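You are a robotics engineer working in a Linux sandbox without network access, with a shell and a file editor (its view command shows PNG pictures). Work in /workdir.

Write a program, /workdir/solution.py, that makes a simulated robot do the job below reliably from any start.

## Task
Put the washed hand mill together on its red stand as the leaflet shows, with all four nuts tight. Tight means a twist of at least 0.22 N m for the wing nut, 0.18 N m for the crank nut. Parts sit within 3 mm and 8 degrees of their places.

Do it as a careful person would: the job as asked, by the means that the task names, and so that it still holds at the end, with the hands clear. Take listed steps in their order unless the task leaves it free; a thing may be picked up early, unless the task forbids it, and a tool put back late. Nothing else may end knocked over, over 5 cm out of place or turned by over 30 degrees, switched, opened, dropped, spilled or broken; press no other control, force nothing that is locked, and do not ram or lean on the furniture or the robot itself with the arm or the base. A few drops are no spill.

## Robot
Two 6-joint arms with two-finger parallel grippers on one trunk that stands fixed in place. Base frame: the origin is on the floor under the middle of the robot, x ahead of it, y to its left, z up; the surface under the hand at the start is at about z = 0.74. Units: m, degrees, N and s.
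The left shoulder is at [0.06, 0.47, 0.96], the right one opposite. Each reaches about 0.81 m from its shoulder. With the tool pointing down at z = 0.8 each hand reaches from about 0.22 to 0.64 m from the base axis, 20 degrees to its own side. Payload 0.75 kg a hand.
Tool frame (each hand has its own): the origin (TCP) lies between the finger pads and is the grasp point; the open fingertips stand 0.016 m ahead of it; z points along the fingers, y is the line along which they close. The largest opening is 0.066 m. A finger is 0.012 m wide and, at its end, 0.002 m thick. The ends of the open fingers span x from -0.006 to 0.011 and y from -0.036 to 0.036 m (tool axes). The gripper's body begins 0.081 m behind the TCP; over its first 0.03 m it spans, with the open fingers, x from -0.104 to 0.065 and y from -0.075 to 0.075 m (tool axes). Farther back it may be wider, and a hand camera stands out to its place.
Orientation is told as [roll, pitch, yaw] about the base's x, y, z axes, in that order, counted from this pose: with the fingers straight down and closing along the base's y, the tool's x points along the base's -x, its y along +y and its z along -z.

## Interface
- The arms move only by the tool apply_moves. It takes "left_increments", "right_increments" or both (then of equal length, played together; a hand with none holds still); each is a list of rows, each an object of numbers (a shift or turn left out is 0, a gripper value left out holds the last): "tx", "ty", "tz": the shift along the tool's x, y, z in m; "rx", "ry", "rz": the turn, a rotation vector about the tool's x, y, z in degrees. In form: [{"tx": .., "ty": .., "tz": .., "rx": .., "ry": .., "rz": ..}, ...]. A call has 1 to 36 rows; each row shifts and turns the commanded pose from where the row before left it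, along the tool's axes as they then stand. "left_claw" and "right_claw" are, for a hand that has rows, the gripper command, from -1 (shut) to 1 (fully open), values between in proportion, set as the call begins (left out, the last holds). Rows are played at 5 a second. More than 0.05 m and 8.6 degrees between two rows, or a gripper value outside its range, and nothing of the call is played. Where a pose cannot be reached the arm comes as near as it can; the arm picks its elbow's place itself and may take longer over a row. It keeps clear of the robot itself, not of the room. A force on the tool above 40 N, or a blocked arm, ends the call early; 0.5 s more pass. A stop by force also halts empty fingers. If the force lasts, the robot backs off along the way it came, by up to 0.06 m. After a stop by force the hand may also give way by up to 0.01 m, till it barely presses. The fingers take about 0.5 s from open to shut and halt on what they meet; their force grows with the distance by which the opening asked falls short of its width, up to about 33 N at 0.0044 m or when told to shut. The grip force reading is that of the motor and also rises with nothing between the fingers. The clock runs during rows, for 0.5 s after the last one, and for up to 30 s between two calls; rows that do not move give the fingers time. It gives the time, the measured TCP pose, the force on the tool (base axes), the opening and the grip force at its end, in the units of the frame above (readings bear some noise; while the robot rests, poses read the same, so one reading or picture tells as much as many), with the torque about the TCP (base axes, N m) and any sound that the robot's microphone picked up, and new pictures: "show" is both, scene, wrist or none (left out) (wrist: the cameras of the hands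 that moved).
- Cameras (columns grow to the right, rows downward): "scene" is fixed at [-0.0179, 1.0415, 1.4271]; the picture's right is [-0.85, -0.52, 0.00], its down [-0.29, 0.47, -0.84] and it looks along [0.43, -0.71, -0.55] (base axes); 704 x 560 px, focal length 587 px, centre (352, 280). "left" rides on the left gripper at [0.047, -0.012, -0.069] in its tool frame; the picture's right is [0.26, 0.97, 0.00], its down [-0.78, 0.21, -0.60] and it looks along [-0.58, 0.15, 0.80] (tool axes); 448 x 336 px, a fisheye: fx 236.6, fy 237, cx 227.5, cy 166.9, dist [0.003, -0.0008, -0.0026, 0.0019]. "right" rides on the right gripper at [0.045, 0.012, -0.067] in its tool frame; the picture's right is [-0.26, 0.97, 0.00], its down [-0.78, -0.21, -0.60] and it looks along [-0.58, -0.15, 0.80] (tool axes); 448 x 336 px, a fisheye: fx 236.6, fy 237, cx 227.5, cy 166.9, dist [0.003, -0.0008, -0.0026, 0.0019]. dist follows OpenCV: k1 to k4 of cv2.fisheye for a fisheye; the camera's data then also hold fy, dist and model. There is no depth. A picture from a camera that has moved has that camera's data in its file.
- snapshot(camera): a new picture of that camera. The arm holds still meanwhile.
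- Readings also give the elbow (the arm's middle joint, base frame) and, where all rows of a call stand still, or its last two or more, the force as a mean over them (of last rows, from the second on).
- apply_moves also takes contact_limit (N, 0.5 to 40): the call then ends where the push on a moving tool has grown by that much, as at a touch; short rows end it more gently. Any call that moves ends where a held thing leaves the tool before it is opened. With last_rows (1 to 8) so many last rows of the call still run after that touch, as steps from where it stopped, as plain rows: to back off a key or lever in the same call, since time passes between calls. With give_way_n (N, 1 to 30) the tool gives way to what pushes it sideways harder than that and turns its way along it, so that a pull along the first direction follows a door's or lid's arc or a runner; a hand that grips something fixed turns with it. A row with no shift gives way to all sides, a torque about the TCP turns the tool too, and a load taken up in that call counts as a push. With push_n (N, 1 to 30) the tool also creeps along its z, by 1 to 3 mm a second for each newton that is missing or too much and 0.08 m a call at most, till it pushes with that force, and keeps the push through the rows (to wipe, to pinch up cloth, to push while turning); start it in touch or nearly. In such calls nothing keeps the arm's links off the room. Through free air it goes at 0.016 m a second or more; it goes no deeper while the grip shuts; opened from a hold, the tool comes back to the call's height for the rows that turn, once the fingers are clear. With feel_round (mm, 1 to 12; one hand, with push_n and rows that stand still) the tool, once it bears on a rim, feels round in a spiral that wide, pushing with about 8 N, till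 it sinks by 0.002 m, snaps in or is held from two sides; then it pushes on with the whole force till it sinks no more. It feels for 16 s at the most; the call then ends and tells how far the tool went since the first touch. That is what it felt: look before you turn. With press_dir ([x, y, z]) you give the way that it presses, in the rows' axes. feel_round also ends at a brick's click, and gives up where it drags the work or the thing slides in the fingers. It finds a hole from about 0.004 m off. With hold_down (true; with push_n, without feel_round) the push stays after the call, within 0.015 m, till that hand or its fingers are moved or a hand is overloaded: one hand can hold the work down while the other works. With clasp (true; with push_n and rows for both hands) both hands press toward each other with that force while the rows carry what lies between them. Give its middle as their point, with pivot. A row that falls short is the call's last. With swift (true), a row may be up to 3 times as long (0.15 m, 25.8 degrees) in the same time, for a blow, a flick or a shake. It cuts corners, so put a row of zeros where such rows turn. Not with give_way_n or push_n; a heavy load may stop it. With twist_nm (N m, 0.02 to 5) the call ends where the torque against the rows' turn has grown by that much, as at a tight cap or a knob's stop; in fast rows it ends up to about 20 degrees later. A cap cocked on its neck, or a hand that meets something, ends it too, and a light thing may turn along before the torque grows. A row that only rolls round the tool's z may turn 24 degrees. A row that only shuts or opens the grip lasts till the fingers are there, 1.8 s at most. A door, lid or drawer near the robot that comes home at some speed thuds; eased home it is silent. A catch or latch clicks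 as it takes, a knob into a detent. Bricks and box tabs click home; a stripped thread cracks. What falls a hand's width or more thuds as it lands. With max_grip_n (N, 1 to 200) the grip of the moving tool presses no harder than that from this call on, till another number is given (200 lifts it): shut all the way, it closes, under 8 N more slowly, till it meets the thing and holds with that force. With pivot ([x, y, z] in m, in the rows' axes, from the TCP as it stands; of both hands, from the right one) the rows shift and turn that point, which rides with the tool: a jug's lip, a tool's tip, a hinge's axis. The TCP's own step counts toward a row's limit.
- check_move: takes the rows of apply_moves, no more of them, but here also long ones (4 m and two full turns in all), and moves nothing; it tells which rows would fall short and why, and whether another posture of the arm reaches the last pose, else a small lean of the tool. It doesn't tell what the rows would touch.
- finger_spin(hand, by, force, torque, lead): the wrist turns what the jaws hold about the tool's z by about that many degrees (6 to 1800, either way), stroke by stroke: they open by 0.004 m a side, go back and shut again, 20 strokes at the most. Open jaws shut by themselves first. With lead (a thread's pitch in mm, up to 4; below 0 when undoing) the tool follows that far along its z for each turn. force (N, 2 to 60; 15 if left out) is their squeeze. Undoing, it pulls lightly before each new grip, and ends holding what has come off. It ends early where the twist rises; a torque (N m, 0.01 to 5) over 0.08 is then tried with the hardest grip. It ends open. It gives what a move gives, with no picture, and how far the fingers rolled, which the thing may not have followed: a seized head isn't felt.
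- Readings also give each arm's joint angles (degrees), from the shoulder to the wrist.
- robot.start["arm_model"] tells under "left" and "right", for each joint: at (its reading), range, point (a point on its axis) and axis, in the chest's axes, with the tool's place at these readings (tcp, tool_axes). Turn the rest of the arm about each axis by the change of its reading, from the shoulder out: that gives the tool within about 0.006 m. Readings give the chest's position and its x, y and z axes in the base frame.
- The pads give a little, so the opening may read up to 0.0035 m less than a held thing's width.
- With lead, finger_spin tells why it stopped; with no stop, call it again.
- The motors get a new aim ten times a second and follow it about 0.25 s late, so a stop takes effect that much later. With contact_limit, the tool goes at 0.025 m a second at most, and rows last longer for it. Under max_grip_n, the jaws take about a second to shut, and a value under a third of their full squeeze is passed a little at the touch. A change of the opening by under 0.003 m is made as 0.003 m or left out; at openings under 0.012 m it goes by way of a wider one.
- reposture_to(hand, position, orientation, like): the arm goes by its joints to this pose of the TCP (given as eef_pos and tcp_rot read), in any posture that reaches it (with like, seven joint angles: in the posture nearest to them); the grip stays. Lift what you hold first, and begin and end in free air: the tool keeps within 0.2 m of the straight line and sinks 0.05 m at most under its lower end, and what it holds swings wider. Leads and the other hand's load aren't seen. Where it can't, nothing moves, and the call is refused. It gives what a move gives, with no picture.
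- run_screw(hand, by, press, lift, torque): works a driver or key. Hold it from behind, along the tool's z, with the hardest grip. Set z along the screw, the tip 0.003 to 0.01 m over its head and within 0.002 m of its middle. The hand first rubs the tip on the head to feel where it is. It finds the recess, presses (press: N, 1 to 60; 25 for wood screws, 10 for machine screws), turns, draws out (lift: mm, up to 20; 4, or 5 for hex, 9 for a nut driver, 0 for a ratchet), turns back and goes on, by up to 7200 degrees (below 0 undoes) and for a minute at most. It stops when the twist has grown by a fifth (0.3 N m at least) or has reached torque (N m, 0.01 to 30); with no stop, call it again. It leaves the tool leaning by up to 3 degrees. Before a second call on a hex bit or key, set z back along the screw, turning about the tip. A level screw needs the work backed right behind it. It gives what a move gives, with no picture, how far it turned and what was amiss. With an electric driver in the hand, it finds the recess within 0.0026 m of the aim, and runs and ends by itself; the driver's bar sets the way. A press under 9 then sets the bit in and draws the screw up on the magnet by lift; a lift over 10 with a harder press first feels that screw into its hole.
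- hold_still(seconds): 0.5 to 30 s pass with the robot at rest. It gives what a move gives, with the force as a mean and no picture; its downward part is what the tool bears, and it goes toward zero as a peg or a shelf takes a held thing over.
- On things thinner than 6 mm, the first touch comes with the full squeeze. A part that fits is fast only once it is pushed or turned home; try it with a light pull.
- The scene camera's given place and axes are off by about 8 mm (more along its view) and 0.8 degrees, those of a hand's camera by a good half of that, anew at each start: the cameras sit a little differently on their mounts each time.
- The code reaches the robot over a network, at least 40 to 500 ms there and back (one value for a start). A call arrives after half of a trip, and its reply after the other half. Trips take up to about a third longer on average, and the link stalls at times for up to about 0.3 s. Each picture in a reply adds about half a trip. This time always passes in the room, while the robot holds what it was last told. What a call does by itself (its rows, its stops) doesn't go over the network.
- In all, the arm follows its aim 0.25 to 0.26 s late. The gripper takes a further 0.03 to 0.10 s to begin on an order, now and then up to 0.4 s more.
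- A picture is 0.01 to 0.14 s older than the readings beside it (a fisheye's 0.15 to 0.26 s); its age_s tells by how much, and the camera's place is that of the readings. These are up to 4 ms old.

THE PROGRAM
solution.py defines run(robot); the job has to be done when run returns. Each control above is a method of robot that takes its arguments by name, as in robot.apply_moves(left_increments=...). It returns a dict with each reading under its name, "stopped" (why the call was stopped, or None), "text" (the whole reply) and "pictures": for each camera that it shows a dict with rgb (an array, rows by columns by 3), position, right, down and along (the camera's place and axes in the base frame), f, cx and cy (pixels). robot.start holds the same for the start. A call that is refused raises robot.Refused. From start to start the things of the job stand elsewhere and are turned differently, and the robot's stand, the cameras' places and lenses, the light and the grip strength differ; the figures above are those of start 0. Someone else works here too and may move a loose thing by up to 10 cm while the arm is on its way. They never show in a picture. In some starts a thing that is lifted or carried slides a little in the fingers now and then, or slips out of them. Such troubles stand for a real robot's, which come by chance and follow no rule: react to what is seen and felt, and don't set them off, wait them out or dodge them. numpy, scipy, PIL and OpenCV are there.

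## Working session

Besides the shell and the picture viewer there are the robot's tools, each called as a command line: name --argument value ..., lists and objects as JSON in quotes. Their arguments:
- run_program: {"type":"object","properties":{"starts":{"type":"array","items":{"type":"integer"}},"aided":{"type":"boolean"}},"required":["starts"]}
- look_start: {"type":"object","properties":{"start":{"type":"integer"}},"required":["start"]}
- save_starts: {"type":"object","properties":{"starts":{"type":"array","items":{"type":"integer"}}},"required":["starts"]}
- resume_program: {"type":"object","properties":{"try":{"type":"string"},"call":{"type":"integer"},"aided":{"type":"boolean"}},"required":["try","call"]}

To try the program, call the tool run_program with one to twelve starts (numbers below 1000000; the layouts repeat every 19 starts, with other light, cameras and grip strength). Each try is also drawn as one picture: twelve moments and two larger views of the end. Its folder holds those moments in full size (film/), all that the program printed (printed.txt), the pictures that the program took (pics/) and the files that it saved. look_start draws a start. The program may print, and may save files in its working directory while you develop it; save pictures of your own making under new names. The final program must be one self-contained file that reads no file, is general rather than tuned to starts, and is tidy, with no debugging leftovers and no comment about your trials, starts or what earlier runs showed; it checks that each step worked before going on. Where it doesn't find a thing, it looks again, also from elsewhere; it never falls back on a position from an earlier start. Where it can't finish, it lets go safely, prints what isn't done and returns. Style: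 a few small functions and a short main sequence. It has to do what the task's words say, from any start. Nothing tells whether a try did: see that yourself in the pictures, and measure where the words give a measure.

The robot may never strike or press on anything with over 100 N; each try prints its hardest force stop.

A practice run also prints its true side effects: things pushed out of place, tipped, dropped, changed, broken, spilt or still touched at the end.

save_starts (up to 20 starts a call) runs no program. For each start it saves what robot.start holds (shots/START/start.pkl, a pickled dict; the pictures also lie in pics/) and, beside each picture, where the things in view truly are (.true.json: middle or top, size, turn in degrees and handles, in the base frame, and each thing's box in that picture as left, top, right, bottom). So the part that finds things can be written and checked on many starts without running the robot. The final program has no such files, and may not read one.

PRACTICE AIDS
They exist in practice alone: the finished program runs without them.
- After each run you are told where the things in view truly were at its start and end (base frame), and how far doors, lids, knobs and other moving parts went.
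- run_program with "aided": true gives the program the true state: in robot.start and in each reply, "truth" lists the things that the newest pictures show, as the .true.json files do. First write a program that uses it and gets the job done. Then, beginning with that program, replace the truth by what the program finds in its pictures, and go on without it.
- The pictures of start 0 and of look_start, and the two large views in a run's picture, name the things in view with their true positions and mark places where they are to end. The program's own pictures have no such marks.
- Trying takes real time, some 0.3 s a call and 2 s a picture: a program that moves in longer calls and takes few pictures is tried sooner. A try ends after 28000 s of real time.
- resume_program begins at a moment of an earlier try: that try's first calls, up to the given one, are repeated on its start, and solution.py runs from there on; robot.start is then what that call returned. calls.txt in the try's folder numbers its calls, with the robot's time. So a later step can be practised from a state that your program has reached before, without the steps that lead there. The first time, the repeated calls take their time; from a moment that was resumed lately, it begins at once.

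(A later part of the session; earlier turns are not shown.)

```bash
cd /workdir; cat src/h_plan.py src/i_bench.py dev/harness.py
```

```text
# ---------------------------------------------------------------- planning

TIP = 16 * MM
BODY = Shape(box(-20, 20, 75, -100, -81), box(20, 65, 24, -100, -66), box(-104, -20, 24, -145, -95),
             box(-35, 35, 40, -200, -100), step=11 * MM).skin
FINGER_TIP = SHAPES['finger'].skin[SHAPES['finger'].skin[:, 2] > -8 * MM]
FINGER_ROOT = SHAPES['finger'].skin[SHAPES['finger'].skin[:, 2] <= -8 * MM][::5]
FOREARM_SIDES = np.array([(0.036 * np.cos(a), 0.036 * np.sin(a), -z) for a in np.arange(10) * 36 * DEG
                          for z in np.arange(-0.02, 0.3, 0.02)])


def both(points, gap):
    """Points of one finger, on both fingers at this opening."""
    points = points + (0, gap / 2, 0)
    return np.vstack([points, points * (1, -1, 1)])


def spots(poses, points):
    return points.astype(np.float32) @ poses[:, :3, :3].astype(np.float32).swapaxes(1, 2) + poses[:, None, :3, 3].astype(np.float32)


class Terrain:
    """The heights of what stands on the table, widened by several margins."""
    MARGINS = {0: 0.0, 1: 1.5 * MM, 2: 3.5 * MM, 4: 6.5 * MM, 7: 12 * MM, 11: 20 * MM}

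    def __init__(self, things, leaflet):
        heights = np.maximum(height_map(things), leaflet)
        heights = np.where(heights > 0, heights + TABLE, 0).astype(np.float32)
        self.layers = [(cv2.dilate(heights, disc(radius)), margin) for radius, margin in self.MARGINS.items()]

    def room(self, points):
        """For each set of points, its distance from the things, up to 25 mm."""
        over, room = cells(points), np.full(len(points), 25 * MM)
        for layer, margin in self.layers:
            room = np.minimum(room, np.maximum((points[..., 2] - layer[over]).min(1), margin))
        return room

    def arm_room(self, arm, q, points):
        """The same for the forearm and for points that ride with the tool, with the table counted in."""
        tools = arm.tool(q)
        forearms = tools @ shift(z=-HAND) @ turn(-q[:, 5]) @ turn(-q[:, 4], 1)
        points = np.hstack([spots(tools, points), spots(forearms, FOREARM_SIDES)])
        return np.minimum(self.room(points), points[..., 2].min(1) - TABLE)


def strain(q):
    """How awkward postures are: near a joint's limit, or stretched; infinite where they cannot be taken."""
    margin = np.minimum(q - LIMITS[0], LIMITS[1] - q) / DEG
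    cost = (np.clip(1 - margin / (10, 10, 22, 25, 15, 25), 0, 1) ** 2).sum(-1) * 2 + (q[..., 5] / np.pi) ** 2 * 0.2
    return np.where(margin.min(-1) > 1, cost, np.inf)


def slant(tools):
    """The angle between the fingers and straight down."""
    return np.arccos(np.clip(-tools[..., 2, 2], -1, 1))


def route(arm, goal, terrain, load=np.zeros((0, 3))):
    """Postures that lead to the goal, rising as far as needed to pass over everything with a load's points."""
    points = np.vstack([BODY[::2], both(FINGER_ROOT[::2], arm.gap), both(FINGER_TIP[::4], arm.gap), load])

    def risk(a, b):
        ends = spots(arm.tool(np.linspace(a, b, 5)), points[::20])
        count = int(norm(np.diff(ends, axis=0), axis=2).max() * 4 / (12 * MM)) + 2
        room = terrain.arm_room(arm, np.linspace(a, b, count), points)
        return (np.clip(1 - room / (20 * MM), 0, 1) ** 2).sum() + 100 * (room < 3 * MM).sum()

    def ways_up(q):
        tool = arm.tool(q)
        back = -unit((tool[:3, 3] - arm.shoulder[:3, 3]) * (1, 1, 0))
        for rise in np.arange(0, 0.34, 0.04):
            ways = arm.joints(np.array([shift(*(rise * UP + b * back)) @ tool for b in np.arange(0, rise + 0.01, 0.02)]))
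            if reachable(ways).any() and tool[2, 3] + rise < 1.15:
                way = ways[reachable(ways).argmax()]
                yield (rise + risk(q, way), way) if rise else (0.0, q)

    best, pairs = (np.inf, []), itertools.product([*ways_up(arm.q)] or [(0.0, arm.q)], [*ways_up(goal)] or [(0.0, goal)])
    for cost, a, b in sorted(((up + down, a, b) for (up, a), (down, b) in pairs), key=lambda pair: pair[0]):
        if cost < best[0]:
            best = min(best, (cost + risk(a, b), [a, b, goal]), key=lambda way: way[0])
    if best[0] > 100:
        raise Trouble('there is no free way for the arm')
    return [q for q, last in zip(best[1], [arm.q, *best[1]]) if abs(q - last).max() > 1e-6]


class Grip:
    """A way to pinch a part, in its own frame: where, how wide it is there, how far the fingertips reach past that
    point, from which sides, and how far the gripped wall slopes."""

    def __init__(self, z, width, past=5, sides=range(0, 360, 15), radius=0, slope=0):
        self.width, self.sides = width * MM, np.radians(sides)
        self.point, self.pinch = shift(0, radius * MM, z * MM) @ turn(-slope * DEG, 0), shift(2.5 * MM, 0, TIP - past * MM)
        self.release = np.clip(self.width + 6 * MM, 14 * MM, OPENING)
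        self.rolls = (0, np.pi) if radius else (0,)

    def tools(self, tilts):
        """The tool's poses in the part's frame. A tilted fingertip is drawn back so that its corner stays clear."""
        return np.array([turn(side) @ self.point @ turn(np.pi + tilt, 1) @ turn(roll) @ inv(self.pinch)
                         @ shift(z=-min(2.5 * MM * abs(np.sin(2 * tilt)), 1.5 * MM))
                         for side in self.sides for tilt in tilts for roll in self.rolls])


GRIPS = {
    'bush': Grip(24.5, 34), 'shaft': Grip(122, 16, 8, range(0, 360, 60)), 'sweeper': Grip(18, 32, 5, range(30, 390, 60)),
    'round plate': Grip(13.5, 31.2), 'auger': Grip(31, 34, 8), 'spacer': Grip(18, 18, 8), 'eared plate': Grip(13.5, 58),
    'guard': Grip(34, 4, 6, range(135, 410, 15), 56), 'hopper': Grip(62, 3, 7, radius=51.3, slope=21.6),
    'buffer': Grip(5.5, 22, 4), 'wing nut': Grip(6.5, 16.8, 4.5, (0, 180)), 'crank nut': Grip(12.5, 31.4),
    'crank': Grip(7.5, 26, 5, (-30, -15, 0, 15, 30, 150, 165, 180, 195, 210)),
}
WING_TIPS = Grip(18, 38.6, 5, (90, 270))


def posture_costs(arm, tools, gap, terrain, tip_terrain):
    """How good these poses are to open or close the fingers in; infinite where the hand would strike something."""
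    q = arm.joints(tools)
    tips = spots(tools, both(FINGER_TIP, gap))
    tip_room = np.where(tips[..., 2].min(1) > TABLE - 0.5 * MM, tip_terrain.room(tips), 0)
    room = terrain.arm_room(arm, q, np.vstack([BODY, both(FINGER_ROOT, gap)]))
    cost = np.clip(1 - tip_room / (6 * MM), 0, 1) ** 2 + 1.5 * np.clip(1 - room / (12 * MM), 0, 1) ** 2
    return np.where((tip_room > 0.5 * MM) & (room > 2.5 * MM), cost, np.inf)


def reach_costs(arm, tools, rise):
    """How awkward it is to come straight down to these poses from so far above."""
    cost = np.maximum(strain(arm.joints(tools)), 0.5 * strain(arm.joints(shift(z=rise) @ tools)))
    return np.where(slant(tools) < 52 * DEG, cost + (slant(tools) / (35 * DEG)) ** 2, np.inf)


def plan_transfer(arm, thing, grip, goals, goal_costs, rise, things, leaflet):
    """The cheapest way for one arm to take a thing to one of the goals: its cost, the tool's pose in the thing's
    frame, the opening to take it with, and the goal."""
    others = Terrain([other for other in things if other is not thing], leaflet)
    everything = Terrain(things, leaflet)
    holds = grip.tools(np.arange(-176, 177, 8) * DEG if lean(thing.pose) > 30 * DEG else np.arange(-40, 41, 8) * DEG)
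    holds = holds[abs((thing.pose @ holds)[:, 2, 1]) < np.sin(30 * DEG)]
    costs = reach_costs(arm, thing.pose @ holds, LIFTS.get(thing.name, 30 * MM))
    holds, costs = holds[np.isfinite(costs)], costs[np.isfinite(costs)]
    if not len(holds):
        return np.inf, None, None, None
    gaps = np.minimum(grip.width + np.array([18, 12, 7]) * MM, OPENING)
    crowding = np.array([posture_costs(arm, thing.pose @ holds, gap, everything, others) + 0.3 * k for k, gap in enumerate(gaps)])
    costs = costs + crowding.min(0) + 3 * ((thing.pose @ holds)[:, 2, 1] ** 2 if grip is not GRIPS['hopper'] else 0)
    some = np.argsort(costs)[:min(np.isfinite(costs).sum(), 200000 // len(goals))]
    bounds = (costs[some, None] + goal_costs + reach_costs(arm, goals @ holds[some, None], rise)).ravel()
    best, order = (np.inf, None, None, None), np.argsort(bounds)[:np.isfinite(bounds).sum()]
    for batch in np.array_split(order, len(order) // 150 + 1)[:60]:
        if not len(batch) or bounds[batch[0]] > best[0]:
            break
        hold, goal = some[batch // len(goals)], batch % len(goals)
        total = bounds[batch] + posture_costs(arm, goals[goal] @ holds[hold], grip.release, others, others)
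        k = total.argmin()
        if total[k] < best[0]:
            best = total[k], holds[hold[k]], gaps[crowding[:, hold[k]].argmin()], goals[goal[k]]
    return best


LIFTS = {'shaft': 45 * MM}


# ---------------------------------------------------------------- looking, taking and putting down

def posture(arm, bearing, reach, height, out=0, side=0, roll=0):
    """Joint angles for a hand held over the table; degrees count toward the arm's own side."""
    return unchain(turn(bearing * DEG * arm.outward) @ shift(reach, 0, height - arm.shoulder[2, 3])
                   @ turn(side * DEG * arm.outward, 0) @ turn(np.pi - out * DEG, 1) @ turn(roll * DEG * arm.outward))


def parking(arm):
    return posture(arm, 30, 0.3, 1.05)


class Bench:
    """The two arms and all that is known about the table. `mill` lists the stand and what is already on it."""

    def __init__(self, robot):
        self.arms = [Arm(robot, 'right'), Arm(robot, 'left')]
        self.things, self.mill, self.views = [], [], []
        self.leaflet = np.zeros(CELLS, np.float32)

    def others(self, *things):
        return [other for other in self.things if other not in things]

    def near(self, thing):
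        return [other for other in self.others(thing)
                if norm(other.centre - thing.centre) < other.shape.radius + thing.shape.radius + 0.1]

    def move(self, arm, q, **options):
        """Takes an arm, and what it holds, over everything to a posture."""
        load = carry(inv(arm.hold), arm.load.shape.skin[::len(arm.load.shape.skin) // 700]) if arm.load else np.zeros((0, 3))
        path = route(arm, q, Terrain(self.others(arm.load), self.leaflet), load)
        arm.follow(path, 25 * MM if arm.load else 40 * MM, **{'rest': 2, **options})

    def travel(self, arm, pose, **options):
        """The same to a pose of the tool, once the other arm is out of the way."""
        for other in self.arms:
            if other is not arm and abs(other.q - parking(other)).max() > 6 * DEG:
                self.move(other, parking(other))
        self.move(arm, arm.joints(pose), **options)

    def peek(self, point, radius, count, arm=None):
        """Takes pictures of a place from several sides."""
        arm = arm or min(self.arms, key=lambda arm: norm(arm.shoulder[:3, 3] - point))
        poses = np.array([shift(*point) @ turn(side) @ turn(np.pi - tilt, 1) @ turn(roll - side) @ shift(-8 * MM, 0, -away)
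                          for away in 50 * MM + np.array([1.2, 2, 3]) * max(radius, 20 * MM)
                          for side in arm.bearing(point) + np.arange(-90, 181, 45) * DEG
                          for tilt in np.array([4, 18, 32, 46]) * DEG for roll in np.arange(0, 360, 45) * DEG])
        costs = strain(arm.joints(poses)) + slant(poses) ** 2 + 8 * norm(poses[:, :3, 3] - point, axis=1)
        poses, costs = poses[np.isfinite(costs)], costs[np.isfinite(costs)]
        hand = np.vstack([BODY[::3], both(FINGER_ROOT[::3], OPENING), both(FINGER_TIP[::6], OPENING)])
        costs[Terrain(self.things, self.leaflet).arm_room(arm, arm.joints(poses), hand) < 15 * MM] = np.inf
        sights, views = unit((poses @ arm.mount)[:, :3, 3] - point), []
        while len(views) < count and np.isfinite(costs).any():
            k = np.argmin(costs + 0.15 * abs(arm.joints(poses) - arm.q).max(1))
            self.travel(arm, poses[k], claw=1, rest=3, show='wrist')
            views.append(View(arm))
            costs = costs + 4 * np.clip(1 - norm(sights - sights[k], axis=1) / 0.7, 0, 1)
        return views

    def measure(self, thing, arm=None, count=2):
        """Fixes the pose of a loose thing from close by."""
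        views, others = self.peek(thing.centre, thing.shape.radius, count, arm), self.near(thing)
        if thing.name in ('sweeper', 'round plate', 'auger', 'shaft') and lean(thing.pose) < 10 * DEG:
            adjust(thing, views, spread(2, 2, 1, 0.1, 0.1, 5), others)
            if thing.name != 'sweeper':
                best_turn(thing, views, others, range(0, 60, 12))
        if weigh(thing, views, others, height_map(others)) < LIKELY:
            raise Lost(thing)

    def see_load(self, arm, grip, leeway):
        """Looks how a thing lies in the fingers."""
        view, thing = arm.look(), arm.load
        tool = arm.tool(view.q)
        thing.pose = tool @ inv(arm.hold)
        move, support = fit([thing], [view], tool @ grip.pinch, leeway, self.near(thing))
        thing.pose = move @ thing.pose
        arm.hold = inv(thing.pose) @ tool
        return view, support

    def take(self, arm, thing, grip, hold, gap):
        """Pinches a thing with the tool at `hold` in its frame, and lifts it."""
        pose = thing.pose @ hold
        rise = max(thing.skin[:, 2].max() - carry(pose, TIP * UP)[2], 0) if thing.name != 'crank' else 12 * MM
        self.travel(arm, shift(z=rise + 12 * MM) @ pose, claw=1)
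        view = arm.look()
        move, support = fit([thing], [view], shift(*thing.centre), spread(1, 1, 0.1, 0.1, 0.1, 1), self.near(thing))
        if support < 0.3:
            raise Lost(thing)
        thing.pose = move @ thing.pose
        pose = thing.pose @ hold
        arm.open(gap)
        arm.settle(shift(z=rise + 5 * MM) @ pose, 1.5 * MM, 2 * MM, TIP * UP)
        arm.glide(shift(z=1 * MM) @ pose)
        arm.settle(pose, 1.2 * MM, 1.0 * MM, TIP * UP)
        arm.call([], 3, claw=-1, max_grip_n=SQUEEZE.get(thing.name, 200))
        if not -5 * MM < arm.gap - grip.width < 3 * MM or arm.gap < 0.5 * MM:
            arm.open(gap)
            arm.glide(shift(z=rise + 12 * MM) @ arm.tool())
            raise Lost(thing)
        middle = carry(inv(arm.tool()) @ pose, grip.pinch[:3, 3])[1] * arm.tool()[:3, 1] * (1, 1, 0)
        arm.load, arm.hold = thing, inv(shift(*-middle) @ thing.pose) @ arm.tool()
        self.see_load(arm, grip, spread(1, 0.5, 0.3, 1, 0.5, 3))
        arm.glide(shift(z=LIFTS.get(thing.name, 30 * MM)) @ arm.tool())
        self.see_load(arm, grip, spread(0.5, 0.3, 0.3, 1, 2, 1))

    def let_go(self, arm, grip, rise):
        arm.open(grip.release)
        arm.load = None
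        arm.glide(shift(z=rise) @ arm.tool(), 10 * MM)


class Lost(Trouble):
    def __init__(self, thing):
        super().__init__(f'the {thing.name} is not where it was')
        self.thing = thing


SQUEEZE = {'buffer': 8}
exec(open('/workdir/dev/rec.py').read()); load_src(globals())
np.set_printoptions(precision=2,suppress=True,linewidth=200,formatter={'float':lambda x:'%.2f'%x})
import re,traceback
START=int(re.search(r'start(\d+)',os.getcwd()).group(1)) if 'start' in os.getcwd() else 0
ROBOT=None; SHOTS=[]
def six(v): return np.r_[v[:3]/MM,v[3:]/DEG]
def say(*a): print(f'[{ROBOT.n if ROBOT else 0}]',*a,flush=True)
def checkpoint(bench,tag,**extra):
    st=dict(things=[(t.name,t.pose) for t in bench.things],mill=[bench.things.index(t) for t in bench.mill],leaflet=bench.leaflet,extra=extra,
      arms=[dict(error=a.error,lead=a.lead,order=a.order,mount=a.mount,wood=a.wood,hold=a.hold,load=bench.things.index(a.load) if a.load else None) for a in bench.arms])
    pickle.dump(st,open(f'ck_{ROBOT.n}.pkl','wb')); say('checkpoint',tag)
def dev_bench(robot,ck=None,dog=3000):
    global ROBOT; watchdog(dog); ROBOT=robot=Rec(robot)
    if ck:
        st=pickle.load(open(ck,'rb')); robot.n=int(re.search(r'ck_(\d+)',ck).group(1)); s0=pickle.load(open(f'/workdir/shots/{START}/start.pkl','rb'))
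        robot.start={**robot.start,'pictures':s0['pictures']}; b=Bench(robot); b.things=[Thing(*t) for t in st['things']]; b.mill=[b.things[i] for i in st['mill']]; b.leaflet=st['leaflet']; b.extra=st['extra']
        for a,d in zip(b.arms,st['arms']): a.__dict__.update(d); a.load=None if d['load'] is None else b.things[d['load']]
        return b
    b=Bench(robot); E=pickle.load(open(rundir(START)+'/err.pkl','rb')); W=pickle.load(open('/workdir/tmp/woods.pkl','rb'))[START]
    for a in b.arms: a.error=E[a.side]; a.wood=W[a.side]
    F,b.leaflet=pickle.load(open(f'/workdir/tmp/found{START}.pkl','rb')); b.things=[Thing(*f) for f in F]; b.mill=b.things[:1]
    for a in b.arms: a.follow([parking(a)])
    return b
_fit=fit; VERBOSE=[True]
def fit(things,views,frame,leeway,others=(),reach=6):
    move,s=_fit(things,views,frame,leeway,others,reach); who=sys._getframe(1).f_code.co_name
    if VERBOSE[0] and who not in('best_turn',) and not(who=='adjust' and sys._getframe(2).f_code.co_name=='weigh' and reach==6):
        say('   fit',who,things[-1].name,len(views),'sup %.2f'%s,six(between(frame,move@frame)))
        T=[Thing(t.name,move@t.pose) for t in things]
        for v in views[:2]: SHOTS.append(label(draw(v,T,260,others,rad=min(max(T[0].shape.radius*1.3,0.022),0.09),dot=11),f'{ROBOT.n if ROBOT else 0} {who} {s:.2f}'))
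    return move,s
def flush_shots(name='shots'):
    for k in range(0,len(SHOTS),24): save(f'{name}{k//24}.png',sheet(SHOTS[k:k+24],6))
_glide=Arm.glide
def glide(self,pose,*a,**k):
    h=self.tool(); _glide(self,pose,*a,**k); T=self.tool(); tip=lambda P:carry(P,TIP*UP)
    if VERBOSE[0]: say('   glide',(tip(pose)-tip(h))/MM,'miss',(tip(T)-tip(pose))/MM,'%.1fdeg'%(norm(between(T,pose)[3:])/DEG))
Arm.glide=glide
```

```bash
cd /workdir; cat src/g_find.py dev/rec.py tmp/d1.py
```

```text
# ---------------------------------------------------------------- finding things

SURE, LIKELY = 0.58, 0.4
PLAINNESS = {'block': 0.01, 'shaft': 0.05, 'stand': 0.1}
CELL, CORNER, CELLS = 2 * MM, np.array([0.1, -0.85]), (420, 950)


def cells(points):
    """The map cells that points lie over."""
    return tuple(np.clip(((points[..., i] - CORNER[i]) / CELL + 0.5).astype(int), 0, CELLS[i] - 1) for i in (0, 1))


def disc(radius):
    return cv2.getStructuringElement(cv2.MORPH_ELLIPSE, (2 * radius + 1,) * 2)


def height_map(things):
    heights = np.zeros(CELLS, np.float32)
    for thing in things:
        skin = thing.skin
        np.maximum.at(heights, cells(skin), (skin[:, 2] - TABLE).astype(np.float32))
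    return heights


def mosaic(views, level):
    """The mean colour that the views see at each cell, at a height over the table."""
    total = np.zeros(CELLS + (4,), np.float32)
    for view in views:
        window = tuple(slice(max(c - 170, 0), min(c + 170, n)) for c, n in zip(cells(view.eye), CELLS))
        x, y = np.mgrid[window] * CELL + CORNER[:, None, None]
        points = np.dstack([x, y, np.full(x.shape, TABLE + level)])
        colour = view.sample(view.colours, view.project(points))
        weight = (colour[..., 3] > 0.99) * (view.eye[2] - TABLE) ** 3 / norm(points - view.eye, axis=2) ** 5
        total[window] += colour * weight[..., None]
    return np.where(total[..., 3:] > 0.01, total[..., :3] / (total[..., 3:] + 1e-9), np.float32(9))


def likeness(colours, name):
    """From 0 for the table's colour or any other to 1 for that of the named thing."""
    scale = np.array([0.06, 0.08, 0.45], np.float32)
    colours, own = colours / scale, np.array(COLOURS[name], np.float32) / scale
    share = np.clip(colours @ own / (own @ own), 0, 1.5)
    stray = norm(colours - share[..., None] * own, axis=-1) / (1 + 0.1 * norm(own))
    return np.minimum(share, 1) * np.exp(-0.5 * stray ** 2)


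def resting_poses(shape):
    """The ways in which a shape can lie on the table, rolled about its x axis; upright comes first."""
    poses = turn(np.arange(0, 360, 2) * DEG, 0) @ shift(*-shape.centre)
    depth = -(poses[:, 2, :3] @ shape.skin[::3].T).min(1) - poses[:, 2, 3]
    stable = [k for k in range(91) if depth[k] <= np.roll(depth, 8 - k)[:17].min()]
    return [shift(z=TABLE + depth[k]) @ poses[k] for k in [0, *(k for k in stable if k > 10)]]


def stencil(shape, pose):
    """Weights for the cells round a thing, positive on its lower faces and negative beside it, and their height."""
    reach = int(shape.radius / CELL) + 6
    top, skin = np.zeros((2 * reach + 1,) * 2, np.float32), carry(pose, shape.skin)
    np.maximum.at(top, tuple(np.round(skin[:, :2].T / CELL).astype(int) + reach), skin[:, 2] - TABLE + 1e-5)
    level = 0.75 * np.percentile(top[top > 0], 10)
    own, body = (top > 0) & (top < level + 24 * MM), (top > 0).astype(np.uint8)
    beside = cv2.dilate(body, disc(4)) > cv2.dilate(body, disc(1))
    return (own / own.sum() - 1.1 * beside / beside.sum()).astype(np.float32), level


def nearest_views(views, point, count=6):
    views = [view for view in views if view.shows(point[None], view.fingers)[0]]
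    return sorted(views, key=lambda view: norm(view.eye - point))[:count]


def leaflet_heights(views, things):
    """The heights of the leaflet, which leans back from its foot behind the stand."""
    colours, (x, y) = mosaic(views, 0), np.indices(CELLS) * CELL + (CORNER - things[0].pose[:2, 3])[:, None, None]
    paper = (colours[..., 1] < -0.14) & (colours[..., 2] > -0.5) & (x > 0.12) & (abs(y) < 0.5) & (height_map(things) == 0)
    paper = cv2.morphologyEx(paper.astype(np.uint8), cv2.MORPH_OPEN, disc(2))
    outlines, foot = cv2.findContours(paper, cv2.RETR_EXTERNAL, cv2.CHAIN_APPROX_SIMPLE)[0], np.zeros(CELLS, np.uint8)
    outlines = [outline for outline in outlines if cv2.arcLength(outline, True) * CELL > 0.3]
    if outlines:
        cv2.fillConvexPoly(foot, cv2.convexHull(np.vstack(outlines)), 1)
    behind = np.maximum.accumulate(cv2.dilate(foot, np.ones((5, 31), np.uint8)), 0)
    return np.minimum(np.cumsum(behind, 0) * CELL * 1.8, 0.28).astype(np.float32)


def colour_share(thing, views, others):
    """How much of what the views show of a thing has its colour."""
    skin, shares = thing.skin[::len(thing.shape.skin) // 300], []
    for view in views:
        shown = skin[view.shows(skin, [*view.fingers, thing, *others])]
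        if len(shown):
            shares += list(likeness(view.sample(view.colours, view.project(shown))[:, :3], thing.name))
    return np.mean(shares) if shares else 0.0


def weigh(thing, views, others, heights):
    """Fits a thing that may be some millimetres off, and tells how well the pictures then bear it out.
    It may tilt only where it lies on its side or over something else."""
    adjust(thing, views, spread(4, 4, 2, 0.1, 0.1, 10), others)
    loose = lean(thing.pose) % np.pi > 10 * DEG or heights[cells(thing.skin)].any()
    tilt = min(1.2 * MM / thing.shape.radius ** 2, 4) if loose else 0.02
    support = adjust(thing, views, spread(2, 2, 2, tilt, tilt, 5), others, 3)
    buried = np.mean(thing.skin[:, 2] - TABLE < heights[cells(thing.skin)] - 3 * MM)
    return support * min(colour_share(thing, views, others) / PLAINNESS.get(thing.name, 0.25), 1) * (1 - buried) ** 2


def best_turn(thing, views, others, degrees):
    """Turns a thing about its own axis to whichever of these angles the pictures bear out best."""
    trials = []
    for angle in degrees:
        turned = Thing(thing.name, thing.pose @ turn(angle * DEG))
        move, support = fit([turned], views, turned.pose, spread(1, 1, 0.3, 0.1, 0.1, 6), others, 4)
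        trials.append((support, move @ turned.pose))
    thing.pose = max(trials, key=lambda trial: trial[0])[1]


class Search:
    """Looks for things in a set of views: first by their colour as seen from above, then by their edges."""

    def __init__(self, views, area):
        self.views, self.area, self.mosaics = views, area, {}

    def hints(self, name, rest, free):
        """Likely poses of a thing that lies in this way, with their scores."""
        shape = SHAPES[name]
        level = round(stencil(shape, rest)[1] / (7 * MM))
        if level not in self.mosaics:
            self.mosaics[level] = mosaic(self.views, level * 7 * MM)
        like = likeness(self.mosaics[level], name) * free
        period = PERIODS.get(name, 1) if abs(rest[2, 2]) > 0.99 else 360
        best, yaws = np.zeros(CELLS, np.float32), np.zeros(CELLS)
        for yaw in np.arange(0, period * DEG, min(15 * DEG, 8 * MM / shape.radius)):
            score = cv2.filter2D(like, -1, stencil(shape, turn(yaw) @ rest)[0], borderType=cv2.BORDER_CONSTANT)
            yaws[score > best] = yaw
            best = np.maximum(best, score)
        peaks = map(tuple, np.argwhere((best == cv2.dilate(best, disc(5))) & (best > 0.06)))
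        return [(best[c], shift(*(CORNER + np.array(c) * CELL)) @ turn(yaws[c]) @ rest) for c in peaks]

    def trials(self, name, pose, others, heights):
        """The thing fitted from a hint: as it is, turned where its colour hides its turn, and perched on something."""
        thing = Thing(name, pose)
        views = nearest_views(self.views, thing.centre)
        others = [other for other in others if norm(other.centre - thing.centre) < 0.25]
        if name == 'stand':
            weigh(thing, views, others, heights)
            best_turn(thing, views[:3], others, range(0, 120, 10))
            best_turn(thing, views, others, (0, 120, 240))
        if name == 'auger':
            adjust(thing, views, spread(4, 4, 2, 0.1, 0.1, 10), others)
            best_turn(thing, views, others, (0, 20, 40))
        second = pose @ shift(x=54 * MM) @ turn(np.pi) if name == 'block' else shift(z=8 * MM) @ pose
        for thing in (thing, Thing(name, second)):
            yield weigh(thing, views, others, heights), thing

    def find(self, name, count, others, fallen=False):
        """Up to `count` things of one name that are not among the others."""
        alike = [other for other in others if likeness(np.array(COLOURS[other.name]), name) > 0.4]
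        heights = height_map(others)
        free = self.area & (heights < 12 * MM) & (cv2.dilate(height_map(alike), disc(2)) == 0)
        rests = resting_poses(SHAPES[name])
        rests = rests if fallen else rests[name == 'wing nut':][:1]
        hints = sorted((hint for rest in rests for hint in self.hints(name, rest, free)), key=lambda hint: -hint[0])
        found = []
        for _, pose in hints[:(count + 10) * len(rests)]:
            for merit, thing in self.trials(name, pose, others, heights):
                found.append((merit, thing))
                if merit > SURE:
                    break
            found.sort(key=lambda entry: -entry[0])
            found = [entry for k, entry in enumerate(found)
                     if all(norm(entry[1].centre - better.centre) > 14 * MM for _, better in found[:k])]
            if sum(merit > SURE for merit, _ in found) >= count and not fallen:
                break
        self.last = found
        return [thing for merit, thing in found[:count] if merit > LIKELY]
# development helpers: loads the modules, logs replies, watchdog
sys_=__import__("sys"); sys_.path.insert(0,"/workdir/dev")
import glob,pickle,signal,time,sys,os
def load_src(g,upto='z'):
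    for f in sorted(glob.glob('/workdir/src/*.py')):
        if os.path.basename(f)[0]<=upto: exec(compile(open(f).read(),f,'exec'),g)
def watchdog(sec):
    def _dog(*a): raise RuntimeError('watchdog')
    signal.signal(signal.SIGALRM,_dog); signal.alarm(sec)
class Rec:
    def __init__(s,robot,name='log.pkl'):
        s.robot=robot; s.start=robot.start; s.Refused=robot.Refused; s.f=open(name,'wb'); s.n=0; s.note(('start',{},robot.start)); s.truth=robot.start.get('truth')
    def note(s,x): pickle.dump(x,s.f); s.f.flush()
    def __getattr__(s,n):
        def f(**k):
            r=getattr(s.robot,n)(**k); s.n+=1; s.note((n,k,dict(r))); s.last=r
            return r
        return f
def readlog(path):
    f=open(path,'rb'); out=[]
    try:
        while True: out.append(pickle.load(f))
    except EOFError: return out
class Fake:
    def __init__(s,start): s.start=start; s.Refused=ValueError
def rowvec(w): return np.array([w.get(a,0) for a in('tx','ty','tz')]+[w.get(a,0)*DEG for a in('rx','ry','rz')])
def survey_of(path):
    L=readlog(path); rb=Fake(L[0][2]); arms={s:Arm(rb,s) for s in('left','right')}; views=[]
    for k,e in enumerate(L):
        if e[0]=='view': a=arms[e[1]]; a.read(L[k-1][2]); v=View(a); v.truth=L[k-1][2].get('truth'); views.append(v)
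    return arms,views
def rundir(n): return glob.glob(f'/workdir/runs/00[89]_start{n}')[0]
def cal_of(n):
    arms,views=survey_of(rundir(n)+'/log.pkl'); E=pickle.load(open(rundir(n)+'/err.pkl','rb'))
    for s,a in arms.items(): a.error=E[s]; a.wood=wood_colour([v for v in views if v.arm is a])
    for v in views: v.pose=v.arm.camera(v.q,v.arm.error)
    return arms,views
from util import sheet,save,plots
NAMES={'flanged bush':'bush','mill shaft':'shaft','meal sweeper':'sweeper','round grinding plate':'round plate','feed auger':'auger','guard ring':'guard','three-eared grinding plate':'eared plate','brass spacer':'spacer','rubber buffer':'buffer','mill hopper':'hopper','mill crank':'crank','wing nut':'wing nut'}
def truth_of(views):
    T={}
    for v in views:
        for t in v.truth or []:
            n=NAMES.get(t['name'],t['name'])
            if not any(k[0]==n and norm(np.subtract(k[1],t['centre']))<0.004 for k in T): T[(n,tuple(t['centre']))]=t
    return [(k[0],np.array(k[1]),t) for k,t in T.items()]
def draw(v,things,size=300,others=(),c=None,rad=None,dot=14):
    c=things[0].centre if c is None else c; rad=rad or things[0].shape.radius*1.25; u=v.project(c); s=size/(2*rad/norm(c-v.eye)*237)
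    M=np.array([[s,0,size/2-u[0]*s],[0,s,size/2-u[1]*s]]); im=cv2.warpAffine(v.rgb,M,(size,size),flags=cv2.INTER_CUBIC)
    for k,t in enumerate(things):
        P=visible_edges([t],v,[o for o in [*things,*others] if o is not t])[0]
        for x in (v.project(P)-u)*s+size/2: cv2.circle(im,(int(x[0]*16),int(x[1]*16)),dot,[(0,255,255),(255,0,255),(0,255,0)][k%3],-1,cv2.LINE_AA,4)
    return im
def label(im,t): cv2.putText(im,str(t),(3,13),0,0.45,(0,0,0),3,cv2.LINE_AA); cv2.putText(im,str(t),(3,13),0,0.45,(255,255,255),1,cv2.LINE_AA); return im
exec(open('/workdir/dev/rec.py').read()); load_src(globals())
for n in map(int,sys.argv[1:]):
    arms,views=cal_of(n); t0=time.time(); X=np.indices(CELLS)[0]*CELL+CORNER[0]; S=Search(views,(X>0.22)&(X<0.8)); found=[]; res={}
    for k in ('stand','hopper','eared plate','round plate','guard','crank','sweeper','crank nut','block','bush','spacer','buffer','auger','wing nut'):
        cnt=3 if k in('spacer','buffer','wing nut') else 1
        if k=='crank': leaf=leaflet_heights(views,found); S.area&=cv2.dilate(leaf,disc(8))==0
        f=S.find(k,cnt,found); L=S.last
        if k=='bush' and L[0][0]<SURE: f=S.find(k,cnt,found,True); L=S.last
        found+=f; res[k]=[(s,lean(t.pose)/DEG,t.pose) for s,t in L]
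        if k=='block': found.append(Thing('shaft',f[0].pose@shift(z=4*MM))) if f else 0
    pickle.dump(res,open(f'tmp/det{n}.pkl','wb')); pickle.dump(([(t.name,t.pose) for t in found],leaf),open(f'tmp/found{n}.pkl','wb')); print(n,'%.0fs'%(time.time()-t0),len(found),end='; ')
```

```bash
cd /workdir; timeout 120 python3 dev/mock.py 0 2>&1 | tail -8; cat tmp/p1.py
```

```text
  File "/workdir/dev/mock.py", line 19, in <module>
    os.chdir('/workdir/tmp'); g={}; exec(open('/workdir/solution.py').read(),g); m=Mock(int(sys.argv[1])); g['run'](m); print('calls',m.n,'pics',m.pics,'rows',m.rows)
                                                                                                           ~~~~~~~~^^^
  File "<string>", line 25, in run
  File "<string>", line 4, in fitin
  File "/workdir/src/i_bench.py", line 70, in measure
    raise Lost(thing)
Lost: the bush is not where it was
exec(open('/workdir/dev/rec.py').read()); load_src(globals())
np.set_printoptions(precision=0,suppress=True,linewidth=220)
print(len(BODY),len(FINGER_TIP),len(FINGER_ROOT))
STEPS=[('bush',32,50,None,6),('shaft',34,60,None,0),('sweeper',52,186,None,48),('round plate',75,197,None,32),('auger',93,197,None,8),('guard',44,197,None,20)]+[('spacer',60,114,a,8) for a in(0,120,240)]+[('eared plate',86,197,None,16)]+[('buffer',93,114,a,4) for a in(0,120,240)]+[('wing nut',113,114,a,0) for a in(0,120,240)]+[('hopper',93,197,None,4),('crank',173,197,None,0),('crank nut',196,197,None,0)]
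for n in map(int,sys.argv[1:]):
    rb=Fake(pickle.load(open(f'shots/{n}/start.pkl','rb'))); arms=[Arm(rb,s) for s in('left','right')]
    F,leaf=pickle.load(open(f'tmp/found{n}.pkl','rb')); things=[Thing(*f) for f in F]; stand=things[0]; done=[]; print('start',n,end=': '); t0=time.time()
    for name,seat,entry,post,drop in STEPS:
        th=next((t for t in things if t.name==name and t not in done),None)
        if th is None: continue
        S=stand.pose@(np.eye(4) if post is None else turn(post*DEG)@shift(POST*MM))@shift(z=seat*MM)
        yaws={'shaft':range(30,390,60),'sweeper':range(30,390,60),'round plate':range(30,390,60),'auger':range(30,390,60),'guard':[0],'eared plate':[0,120,240],'crank':[-90]}.get(name,range(0,360,15))
        G=[(shift(z=d*MM)@S@turn(y*DEG),d/15) for y in yaws for d in range(0,drop+1,4 if drop>6 else 2)]; goals=np.array([g for g,c in G]); gc=np.array([c for g,c in G])
        P=[plan_transfer(a,th,GRIPS[name],goals,gc,(entry-seat+10)*MM,things,leaf) for a in arms]; k=int(P[1][0]<P[0][0]); c,hold,gap,goal=P[k]
        if np.isfinite(c): print(name[:3],'LR'[k],'%.1f'%c,'t%d'%(slant(goal@hold)/DEG),'d%d'%round((goal[2,3]-S[2,3])/MM),end=' | ')
        else: print(name[:3],'--',end=' | '); goal=S
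        th.pose=goal.copy(); th.pose[2,3]=S[2,3] if 'nut' not in name else S[2,3]-0.011; done.append(th)
    print('%.0fs'%(time.time()-t0))
```

run_program --starts '[0,9]'

```text
start 0: the program crashed; ended at 107 s after 47 calls; force stops 0; side effects: none; picture: runs/012_start0/film.png
truly, at the start (base frame, m): flanged bush middle [0.313, -0.075, 0.754], turned -81.0 degrees; mill shaft middle [0.59, 0.077, 0.825], turned -90.0 degrees; meal sweeper middle [0.415, -0.16, 0.751], turned 9.0 degrees; round grinding plate middle [0.388, 0.375, 0.749], turned 65.0 degrees; feed auger middle [0.398, 0.078, 0.76], turned -66.0 degrees; guard ring middle [0.409, 0.538, 0.76], turned 42.0 degrees; three-eared grinding plate middle [0.588, 0.525, 0.749], turned 0.0 degrees; brass spacer middle [0.509, 0.406, 0.753], turned -47.0 degrees; rubber buffer middle [0.574, -0.127, 0.744], turned -158.0 degrees; brass spacer middle [0.393, -0.083, 0.753], turned -90.0 degrees; rubber buffer middle [0.53, -0.007, 0.744], turned -175.0 degrees; brass spacer middle [0.38, -0.243, 0.753], turned -43.0 degrees; rubber buffer middle [0.374, 0.008, 0.744], turned 26.0 degrees; mill hopper middle [0.645, 0.721, 0.775], turned -168.0 degrees; mill crank middle [0.681, -0.118, 0.77], turned -20.0 degrees; wing nut middle [0.525, 0.084, 0.749], turned -155.0 degrees
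truly, at the end (base frame, m): flanged bush middle [0.5, 0.26, 0.786], turned -50.0 degrees; mill shaft middle [0.59, 0.077, 0.825], turned -90.0 degrees; meal sweeper middle [0.415, -0.16, 0.751], turned 9.0 degrees; round grinding plate middle [0.388, 0.375, 0.749], turned 65.0 degrees; feed auger middle [0.398, 0.078, 0.76], turned -66.0 degrees; guard ring middle [0.409, 0.538, 0.76], turned 42.0 degrees; three-eared grinding plate middle [0.588, 0.525, 0.749], turned 0.0 degrees; brass spacer middle [0.509, 0.406, 0.753], turned -47.0 degrees; rubber buffer middle [0.574, -0.127, 0.744], turned -158.0 degrees; brass spacer middle [0.393, -0.083, 0.753], turned -90.0 degrees; rubber buffer middle [0.53, -0.007, 0.744], turned -175.0 degrees; brass spacer middle [0.38, -0.243, 0.753], turned -43.0 degrees; rubber buffer middle [0.374, 0.008, 0.744], turned 26.0 degrees; mill hopper middle [0.645, 0.721, 0.775], turned -168.0 degrees; mill crank middle [0.681, -0.118, 0.77], turned -20.0 degrees; wing nut middle [0.525, 0.084, 0.749], turned -155.0 degrees
] 0.2deg
[22]    fit see_load bush 1 sup 0.67 [-0.14 0.72 -0.00 0.29 -0.24 -1.24]
[23]    glide [0.00 0.00 30.00] miss [-1.07 1.65 -2.39] 0.4deg
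[24]    fit see_load bush 1 sup 0.66 [-0.03 0.04 0.13 -0.07 -0.63 -0.12]
[24] gap 0.0331 33.1
[26]    glide [3.60 1.88 -7.37] miss [-0.75 0.45 -0.02] 0.3deg
[27]    fit see_load bush 1 sup 0.68 [-0.06 -0.01 -0.05 0.42 0.69 -0.14]
[27]    fit fitin stand 1 sup 0.58 [0.50 0.10 -0.22 -0.17 -0.17 -0.04]
[28]    glide [1.15 -0.18 -2.21] miss [0.68 -0.27 -0.19] 0.2deg
[29]    glide [-0.68 0.27 0.19] miss [-1.77 1.04 -0.98] 0.2deg
[30]    glide [1.77 -1.04 0.98] miss [-1.68 0.03 -1.40] 0.4deg
[31]    glide [1.68 -0.03 1.40] miss [0.97 -0.77 0.98] 0.2deg
[32]    glide [-0.97 0.77 -0.98] miss [-0.75 0.13 -2.39] 0.1deg
[33]    glide [0.75 -0.13 2.39] miss [-1.59 0.83 -0.98] 0.3deg
[34]    glide [1.62 -0.86 -9.02] miss [2.84 -1.49 6.46] 1.2deg
[34] probe [3.19 -1.68 6.42] [-4.1, 2.0, 9.7]
[35]    glide [-3.24 1.29 5.75] miss [-0.74 1.09 -0.71] 0.3deg
[36]    fit see_load bush 1 sup 0.69 [-0.03 -0.01 0.00 0.10 -0.12 -0.14]
[36]    fit fitin stand 1 sup 0.58 [0.54 0.14 -0.26 -0.20 -0.14 -0.06]
[37]    glide [1.16 -0.78 -1.56] miss [1.27 -1.78 0.43] 0.7deg
[38]    glide [-1.27 1.78 -0.43] miss [0.06 0.53 -1.07] 0.3deg
[39]    glide [-0.04 -0.57 -8.93] miss [0.93 -0.48 1.28] 0.3deg
[39] probe [0.96 -0.55 1.27] [-1.8, 1.8, 0.8]
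[40]    glide [-0.91 0.46 -8.28] miss [0.64 -0.74 0.64] 0.1deg
[40] down [0.61 -0.73 0.64] [-0.6, 1.0, 1.0]
[42]    glide [0.00 0.00 40.00] miss [0.88 -0.81 2.82] 0.4deg
[45]    fit adjust bush 3 sup 0.71 [-0.54 0.04 0.30 -0.77 -0.06 0.79]
[45] placed [-0.52 -0.19 0.30 -0.77 0.14 30.79]
[45] checkpoint bush
[47]    fit adjust shaft 2 sup 0.51 [0.24 0.57 0.16 0.00 -0.03 3.27]
[47]    fit adjust shaft 2 sup 0.51 [0.01 0.00 0.00 -0.00 -0.00 0.12]
Traceback (most recent call last):
  File "solution.py", line 26, in run
    sh=fitin(b,'shaft',shift(*bush.pose[:2,3],st.pose[2,3]+34*MM)@turn(heading(st.pose)),range(30,390,60),26,26,0)
  File "solution.py", line 4, in fitin
    th=first(b,name); grip=GRIPS[name]; b.measure(th)
                                        ~~~~~~~~~^^^^
  File "/workdir/src/i_bench.py", line 70, in measure
    raise Lost(thing)
<run_path>.Lost: the shaft is not where it was

start 9: the program crashed; ended at 96 s after 44 calls; force stops 0; side effects: none; picture: runs/012_start9/film.png
truly, at the start (base frame, m): flanged bush middle [0.329, -0.406, 0.754], turned -171.0 degrees; meal sweeper middle [0.587, -0.078, 0.751], turned -122.0 degrees; round grinding plate middle [0.304, 0.036, 0.749], turned 61.0 degrees; feed auger middle [0.402, -0.299, 0.76], turned 30.0 degrees; guard ring middle [0.37, 0.436, 0.76], turned -156.0 degrees; three-eared grinding plate middle [0.562, 0.219, 0.749], turned -160.0 degrees; brass spacer middle [0.478, -0.28, 0.753], turned 28.0 degrees; rubber buffer middle [0.389, -0.225, 0.744], turned 89.0 degrees; brass spacer middle [0.379, -0.378, 0.753], turned 37.0 degrees; rubber buffer middle [0.272, -0.405, 0.744], turned 158.0 degrees; brass spacer middle [0.349, -0.55, 0.753], turned 11.0 degrees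; rubber buffer middle [0.636, -0.232, 0.744], turned 158.0 degrees; mill hopper middle [0.551, 0.447, 0.775], turned -127.0 degrees; mill crank middle [0.477, -0.415, 0.77], turned 154.0 degrees; wing nut middle [0.412, 0.07, 0.749], turned 74.0 degrees; wing nut middle [0.319, 0.277, 0.749], turned -74.0 degrees
truly, at the end (base frame, m): flanged bush middle [0.45, -0.04, 0.786], turned 141.0 degrees; mill shaft middle [0.54, -0.223, 0.825], turned -90.0 degrees; meal sweeper middle [0.587, -0.078, 0.751], turned -122.0 degrees; round grinding plate middle [0.304, 0.036, 0.749], turned 61.0 degrees; feed auger middle [0.402, -0.299, 0.76], turned 30.0 degrees; guard ring middle [0.37, 0.436, 0.76], turned -156.0 degrees; three-eared grinding plate middle [0.562, 0.219, 0.749], turned -160.0 degrees; brass spacer middle [0.478, -0.28, 0.753], turned 28.0 degrees; rubber buffer middle [0.389, -0.225, 0.744], turned 89.0 degrees; brass spacer middle [0.379, -0.378, 0.753], turned 37.0 degrees; rubber buffer middle [0.272, -0.405, 0.744], turned 158.0 degrees; brass spacer middle [0.349, -0.55, 0.753], turned 11.0 degrees; rubber buffer middle [0.636, -0.232, 0.744], turned 158.0 degrees; mill hopper middle [0.551, 0.447, 0.775], turned -127.0 degrees; mill crank middle [0.477, -0.415, 0.77], turned 154.0 degrees; wing nut middle [0.412, 0.07, 0.749], turned 74.0 degrees
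-1.73 4.23 -4.76] miss [1.61 -0.41 -1.95] 0.4deg
[20]    glide [-1.61 0.41 1.95] miss [-0.48 -0.94 -5.96] 0.4deg
[21]    glide [0.48 0.94 5.96] miss [0.33 -0.59 -4.65] 0.2deg
[22]    glide [-0.33 0.59 4.65] miss [-1.23 -0.81 -3.07] 0.5deg
[23]    glide [1.23 0.81 3.07] miss [-0.68 -0.33 0.18] 0.3deg
[24]    fit see_load bush 1 sup 0.68 [-0.01 0.04 -0.19 -0.21 0.34 0.09]
[24]    fit fitin stand 1 sup 0.58 [0.27 0.50 0.15 0.37 0.13 -0.07]
[25]    glide [1.12 0.55 -2.21] miss [-0.12 0.70 0.67] 0.2deg
[26]    glide [0.12 -0.70 -0.67] miss [-0.10 0.07 -0.04] 0.3deg
[27]    glide [0.07 -0.01 -9.96] miss [2.62 2.08 6.79] 1.1deg
[27] probe [2.89 2.33 6.74] [-0.2, -0.6, 9.7]
[28]    glide [-2.97 -2.37 5.07] miss [0.96 -0.24 -0.75] 0.2deg
[29]    fit see_load bush 1 sup 0.68 [0.10 0.05 -0.18 -0.05 -0.57 0.01]
[29]    fit fitin stand 1 sup 0.58 [0.33 0.40 0.26 0.36 0.13 -0.09]
[30]    glide [-0.46 0.39 -1.20] miss [1.02 0.01 1.12] 0.3deg
[31]    glide [-1.02 -0.01 -1.12] miss [-0.17 -0.37 -2.10] 0.2deg
[32]    glide [0.17 0.37 2.10] miss [0.13 0.57 0.02] 0.2deg
[33]    glide [-0.13 -0.57 -0.02] miss [0.93 1.11 0.18] 0.1deg
[34]    glide [-0.93 -1.11 -0.18] miss [0.29 0.42 0.26] 0.2deg
[35]    glide [-0.29 -0.42 -0.26] miss [-0.30 -0.27 -1.17] 0.1deg
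[36]    glide [0.28 0.33 -8.83] miss [-0.45 -0.78 -0.05] 0.2deg
[36] probe [-0.49 -0.82 -0.04] [-1.4, 0.0, 0.4]
[37]    glide [0.44 0.82 -6.95] miss [-0.27 -0.83 -1.11] 0.4deg
[37] down [-0.37 -0.91 -1.10] [-0.9, -0.6, 0.7]
[39]    glide [0.00 0.00 40.00] miss [1.26 0.95 3.31] 0.4deg
[42]    fit adjust bush 3 sup 0.68 [0.11 -0.15 0.36 -0.20 -0.01 0.06]
[42] placed [0.11 -0.21 0.36 -0.19 -0.04 -14.94]
[42] checkpoint bush
[44]    fit adjust shaft 2 sup 0.44 [-0.16 0.58 -0.58 0.10 -0.06 2.50]
[44]    fit adjust shaft 2 sup 0.43 [0.04 0.01 -0.10 0.00 0.02 -0.30]
Traceback (most recent call last):
  File "solution.py", line 26, in run
    sh=fitin(b,'shaft',shift(*bush.pose[:2,3],st.pose[2,3]+34*MM)@turn(heading(st.pose)),range(30,390,60),26,26,0)
  File "solution.py", line 4, in fitin
    th=first(b,name); grip=GRIPS[name]; b.measure(th)
                                        ~~~~~~~~~^^^^
  File "/workdir/src/i_bench.py", line 70, in measure
    raise Lost(thing)
<run_path>.Lost: the shaft is not where it was
```

```bash
cd /workdir; head -30 runs/012_start0/printed.txt; ls runs/012_start0
```

```text
[5]    fit adjust stand 3 sup 0.63 [-0.16 0.17 0.78 -0.14 0.05 0.04]
[8]    fit adjust bush 2 sup 0.75 [-0.00 -0.02 0.01 0.00 -0.00 0.88]
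[8] bush left 0.5032879279035398 7.789329421318096 0.052000000000000005
[11]    fit take bush 1 sup 0.72 [0.29 0.11 -0.02 -0.02 -0.01 -0.03]
[13]    glide [-7.70 1.85 -3.39] miss [-0.25 1.91 -5.13] 0.8deg
[14]    glide [0.25 -1.91 5.13] miss [2.63 -0.86 2.24] 0.3deg
[15]    glide [-2.63 0.86 -2.24] miss [0.06 0.83 -1.53] 0.1deg
[16]    glide [-0.06 -0.83 -9.90] miss [-1.24 0.26 1.50] 0.1deg
[17]    glide [1.24 -0.26 -2.50] miss [1.55 1.03 0.68] 0.2deg
[18]    glide [-1.55 -1.03 -0.68] miss [-0.21 -1.49 -0.63] 0.1deg
[19]    glide [0.21 1.49 0.63] miss [0.67 1.20 -2.23] 0.5deg
[20]    glide [-0.67 -1.20 2.23] miss [0.93 0.76 -0.27] 0.2deg
[22]    fit see_load bush 1 sup 0.67 [-0.14 0.72 -0.00 0.29 -0.24 -1.24]
[23]    glide [0.00 0.00 30.00] miss [-1.07 1.65 -2.39] 0.4deg
[24]    fit see_load bush 1 sup 0.66 [-0.03 0.04 0.13 -0.07 -0.63 -0.12]
[24] gap 0.0331 33.1
[26]    glide [3.60 1.88 -7.37] miss [-0.75 0.45 -0.02] 0.3deg
[27]    fit see_load bush 1 sup 0.68 [-0.06 -0.01 -0.05 0.42 0.69 -0.14]
[27]    fit fitin stand 1 sup 0.58 [0.50 0.10 -0.22 -0.17 -0.17 -0.04]
[28]    glide [1.15 -0.18 -2.21] miss [0.68 -0.27 -0.19] 0.2deg
[29]    glide [-0.68 0.27 0.19] miss [-1.77 1.04 -0.98] 0.2deg
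[30]    glide [1.77 -1.04 0.98] miss [-1.68 0.03 -1.40] 0.4deg
[31]    glide [1.68 -0.03 1.40] miss [0.97 -0.77 0.98] 0.2deg
[32]    glide [-0.97 0.77 -0.98] miss [-0.75 0.13 -2.39] 0.1deg
[33]    glide [0.75 -0.13 2.39] miss [-1.59 0.83 -0.98] 0.3deg
[34]    glide [1.62 -0.86 -9.02] miss [2.84 -1.49 6.46] 1.2deg
[34] probe [3.19 -1.68 6.42] [-4.1, 2.0, 9.7]
[35]    glide [-3.24 1.29 5.75] miss [-0.74 1.09 -0.71] 0.3deg
[36]    fit see_load bush 1 sup 0.69 [-0.03 -0.01 0.00 0.10 -0.12 -0.14]
[36]    fit fitin stand 1 sup 0.58 [0.54 0.14 -0.26 -0.20 -0.14 -0.06]
calls.txt
ck_45.pkl
film
film.png
log.pkl
pics
printed.txt
shots0.png
solution.py
```

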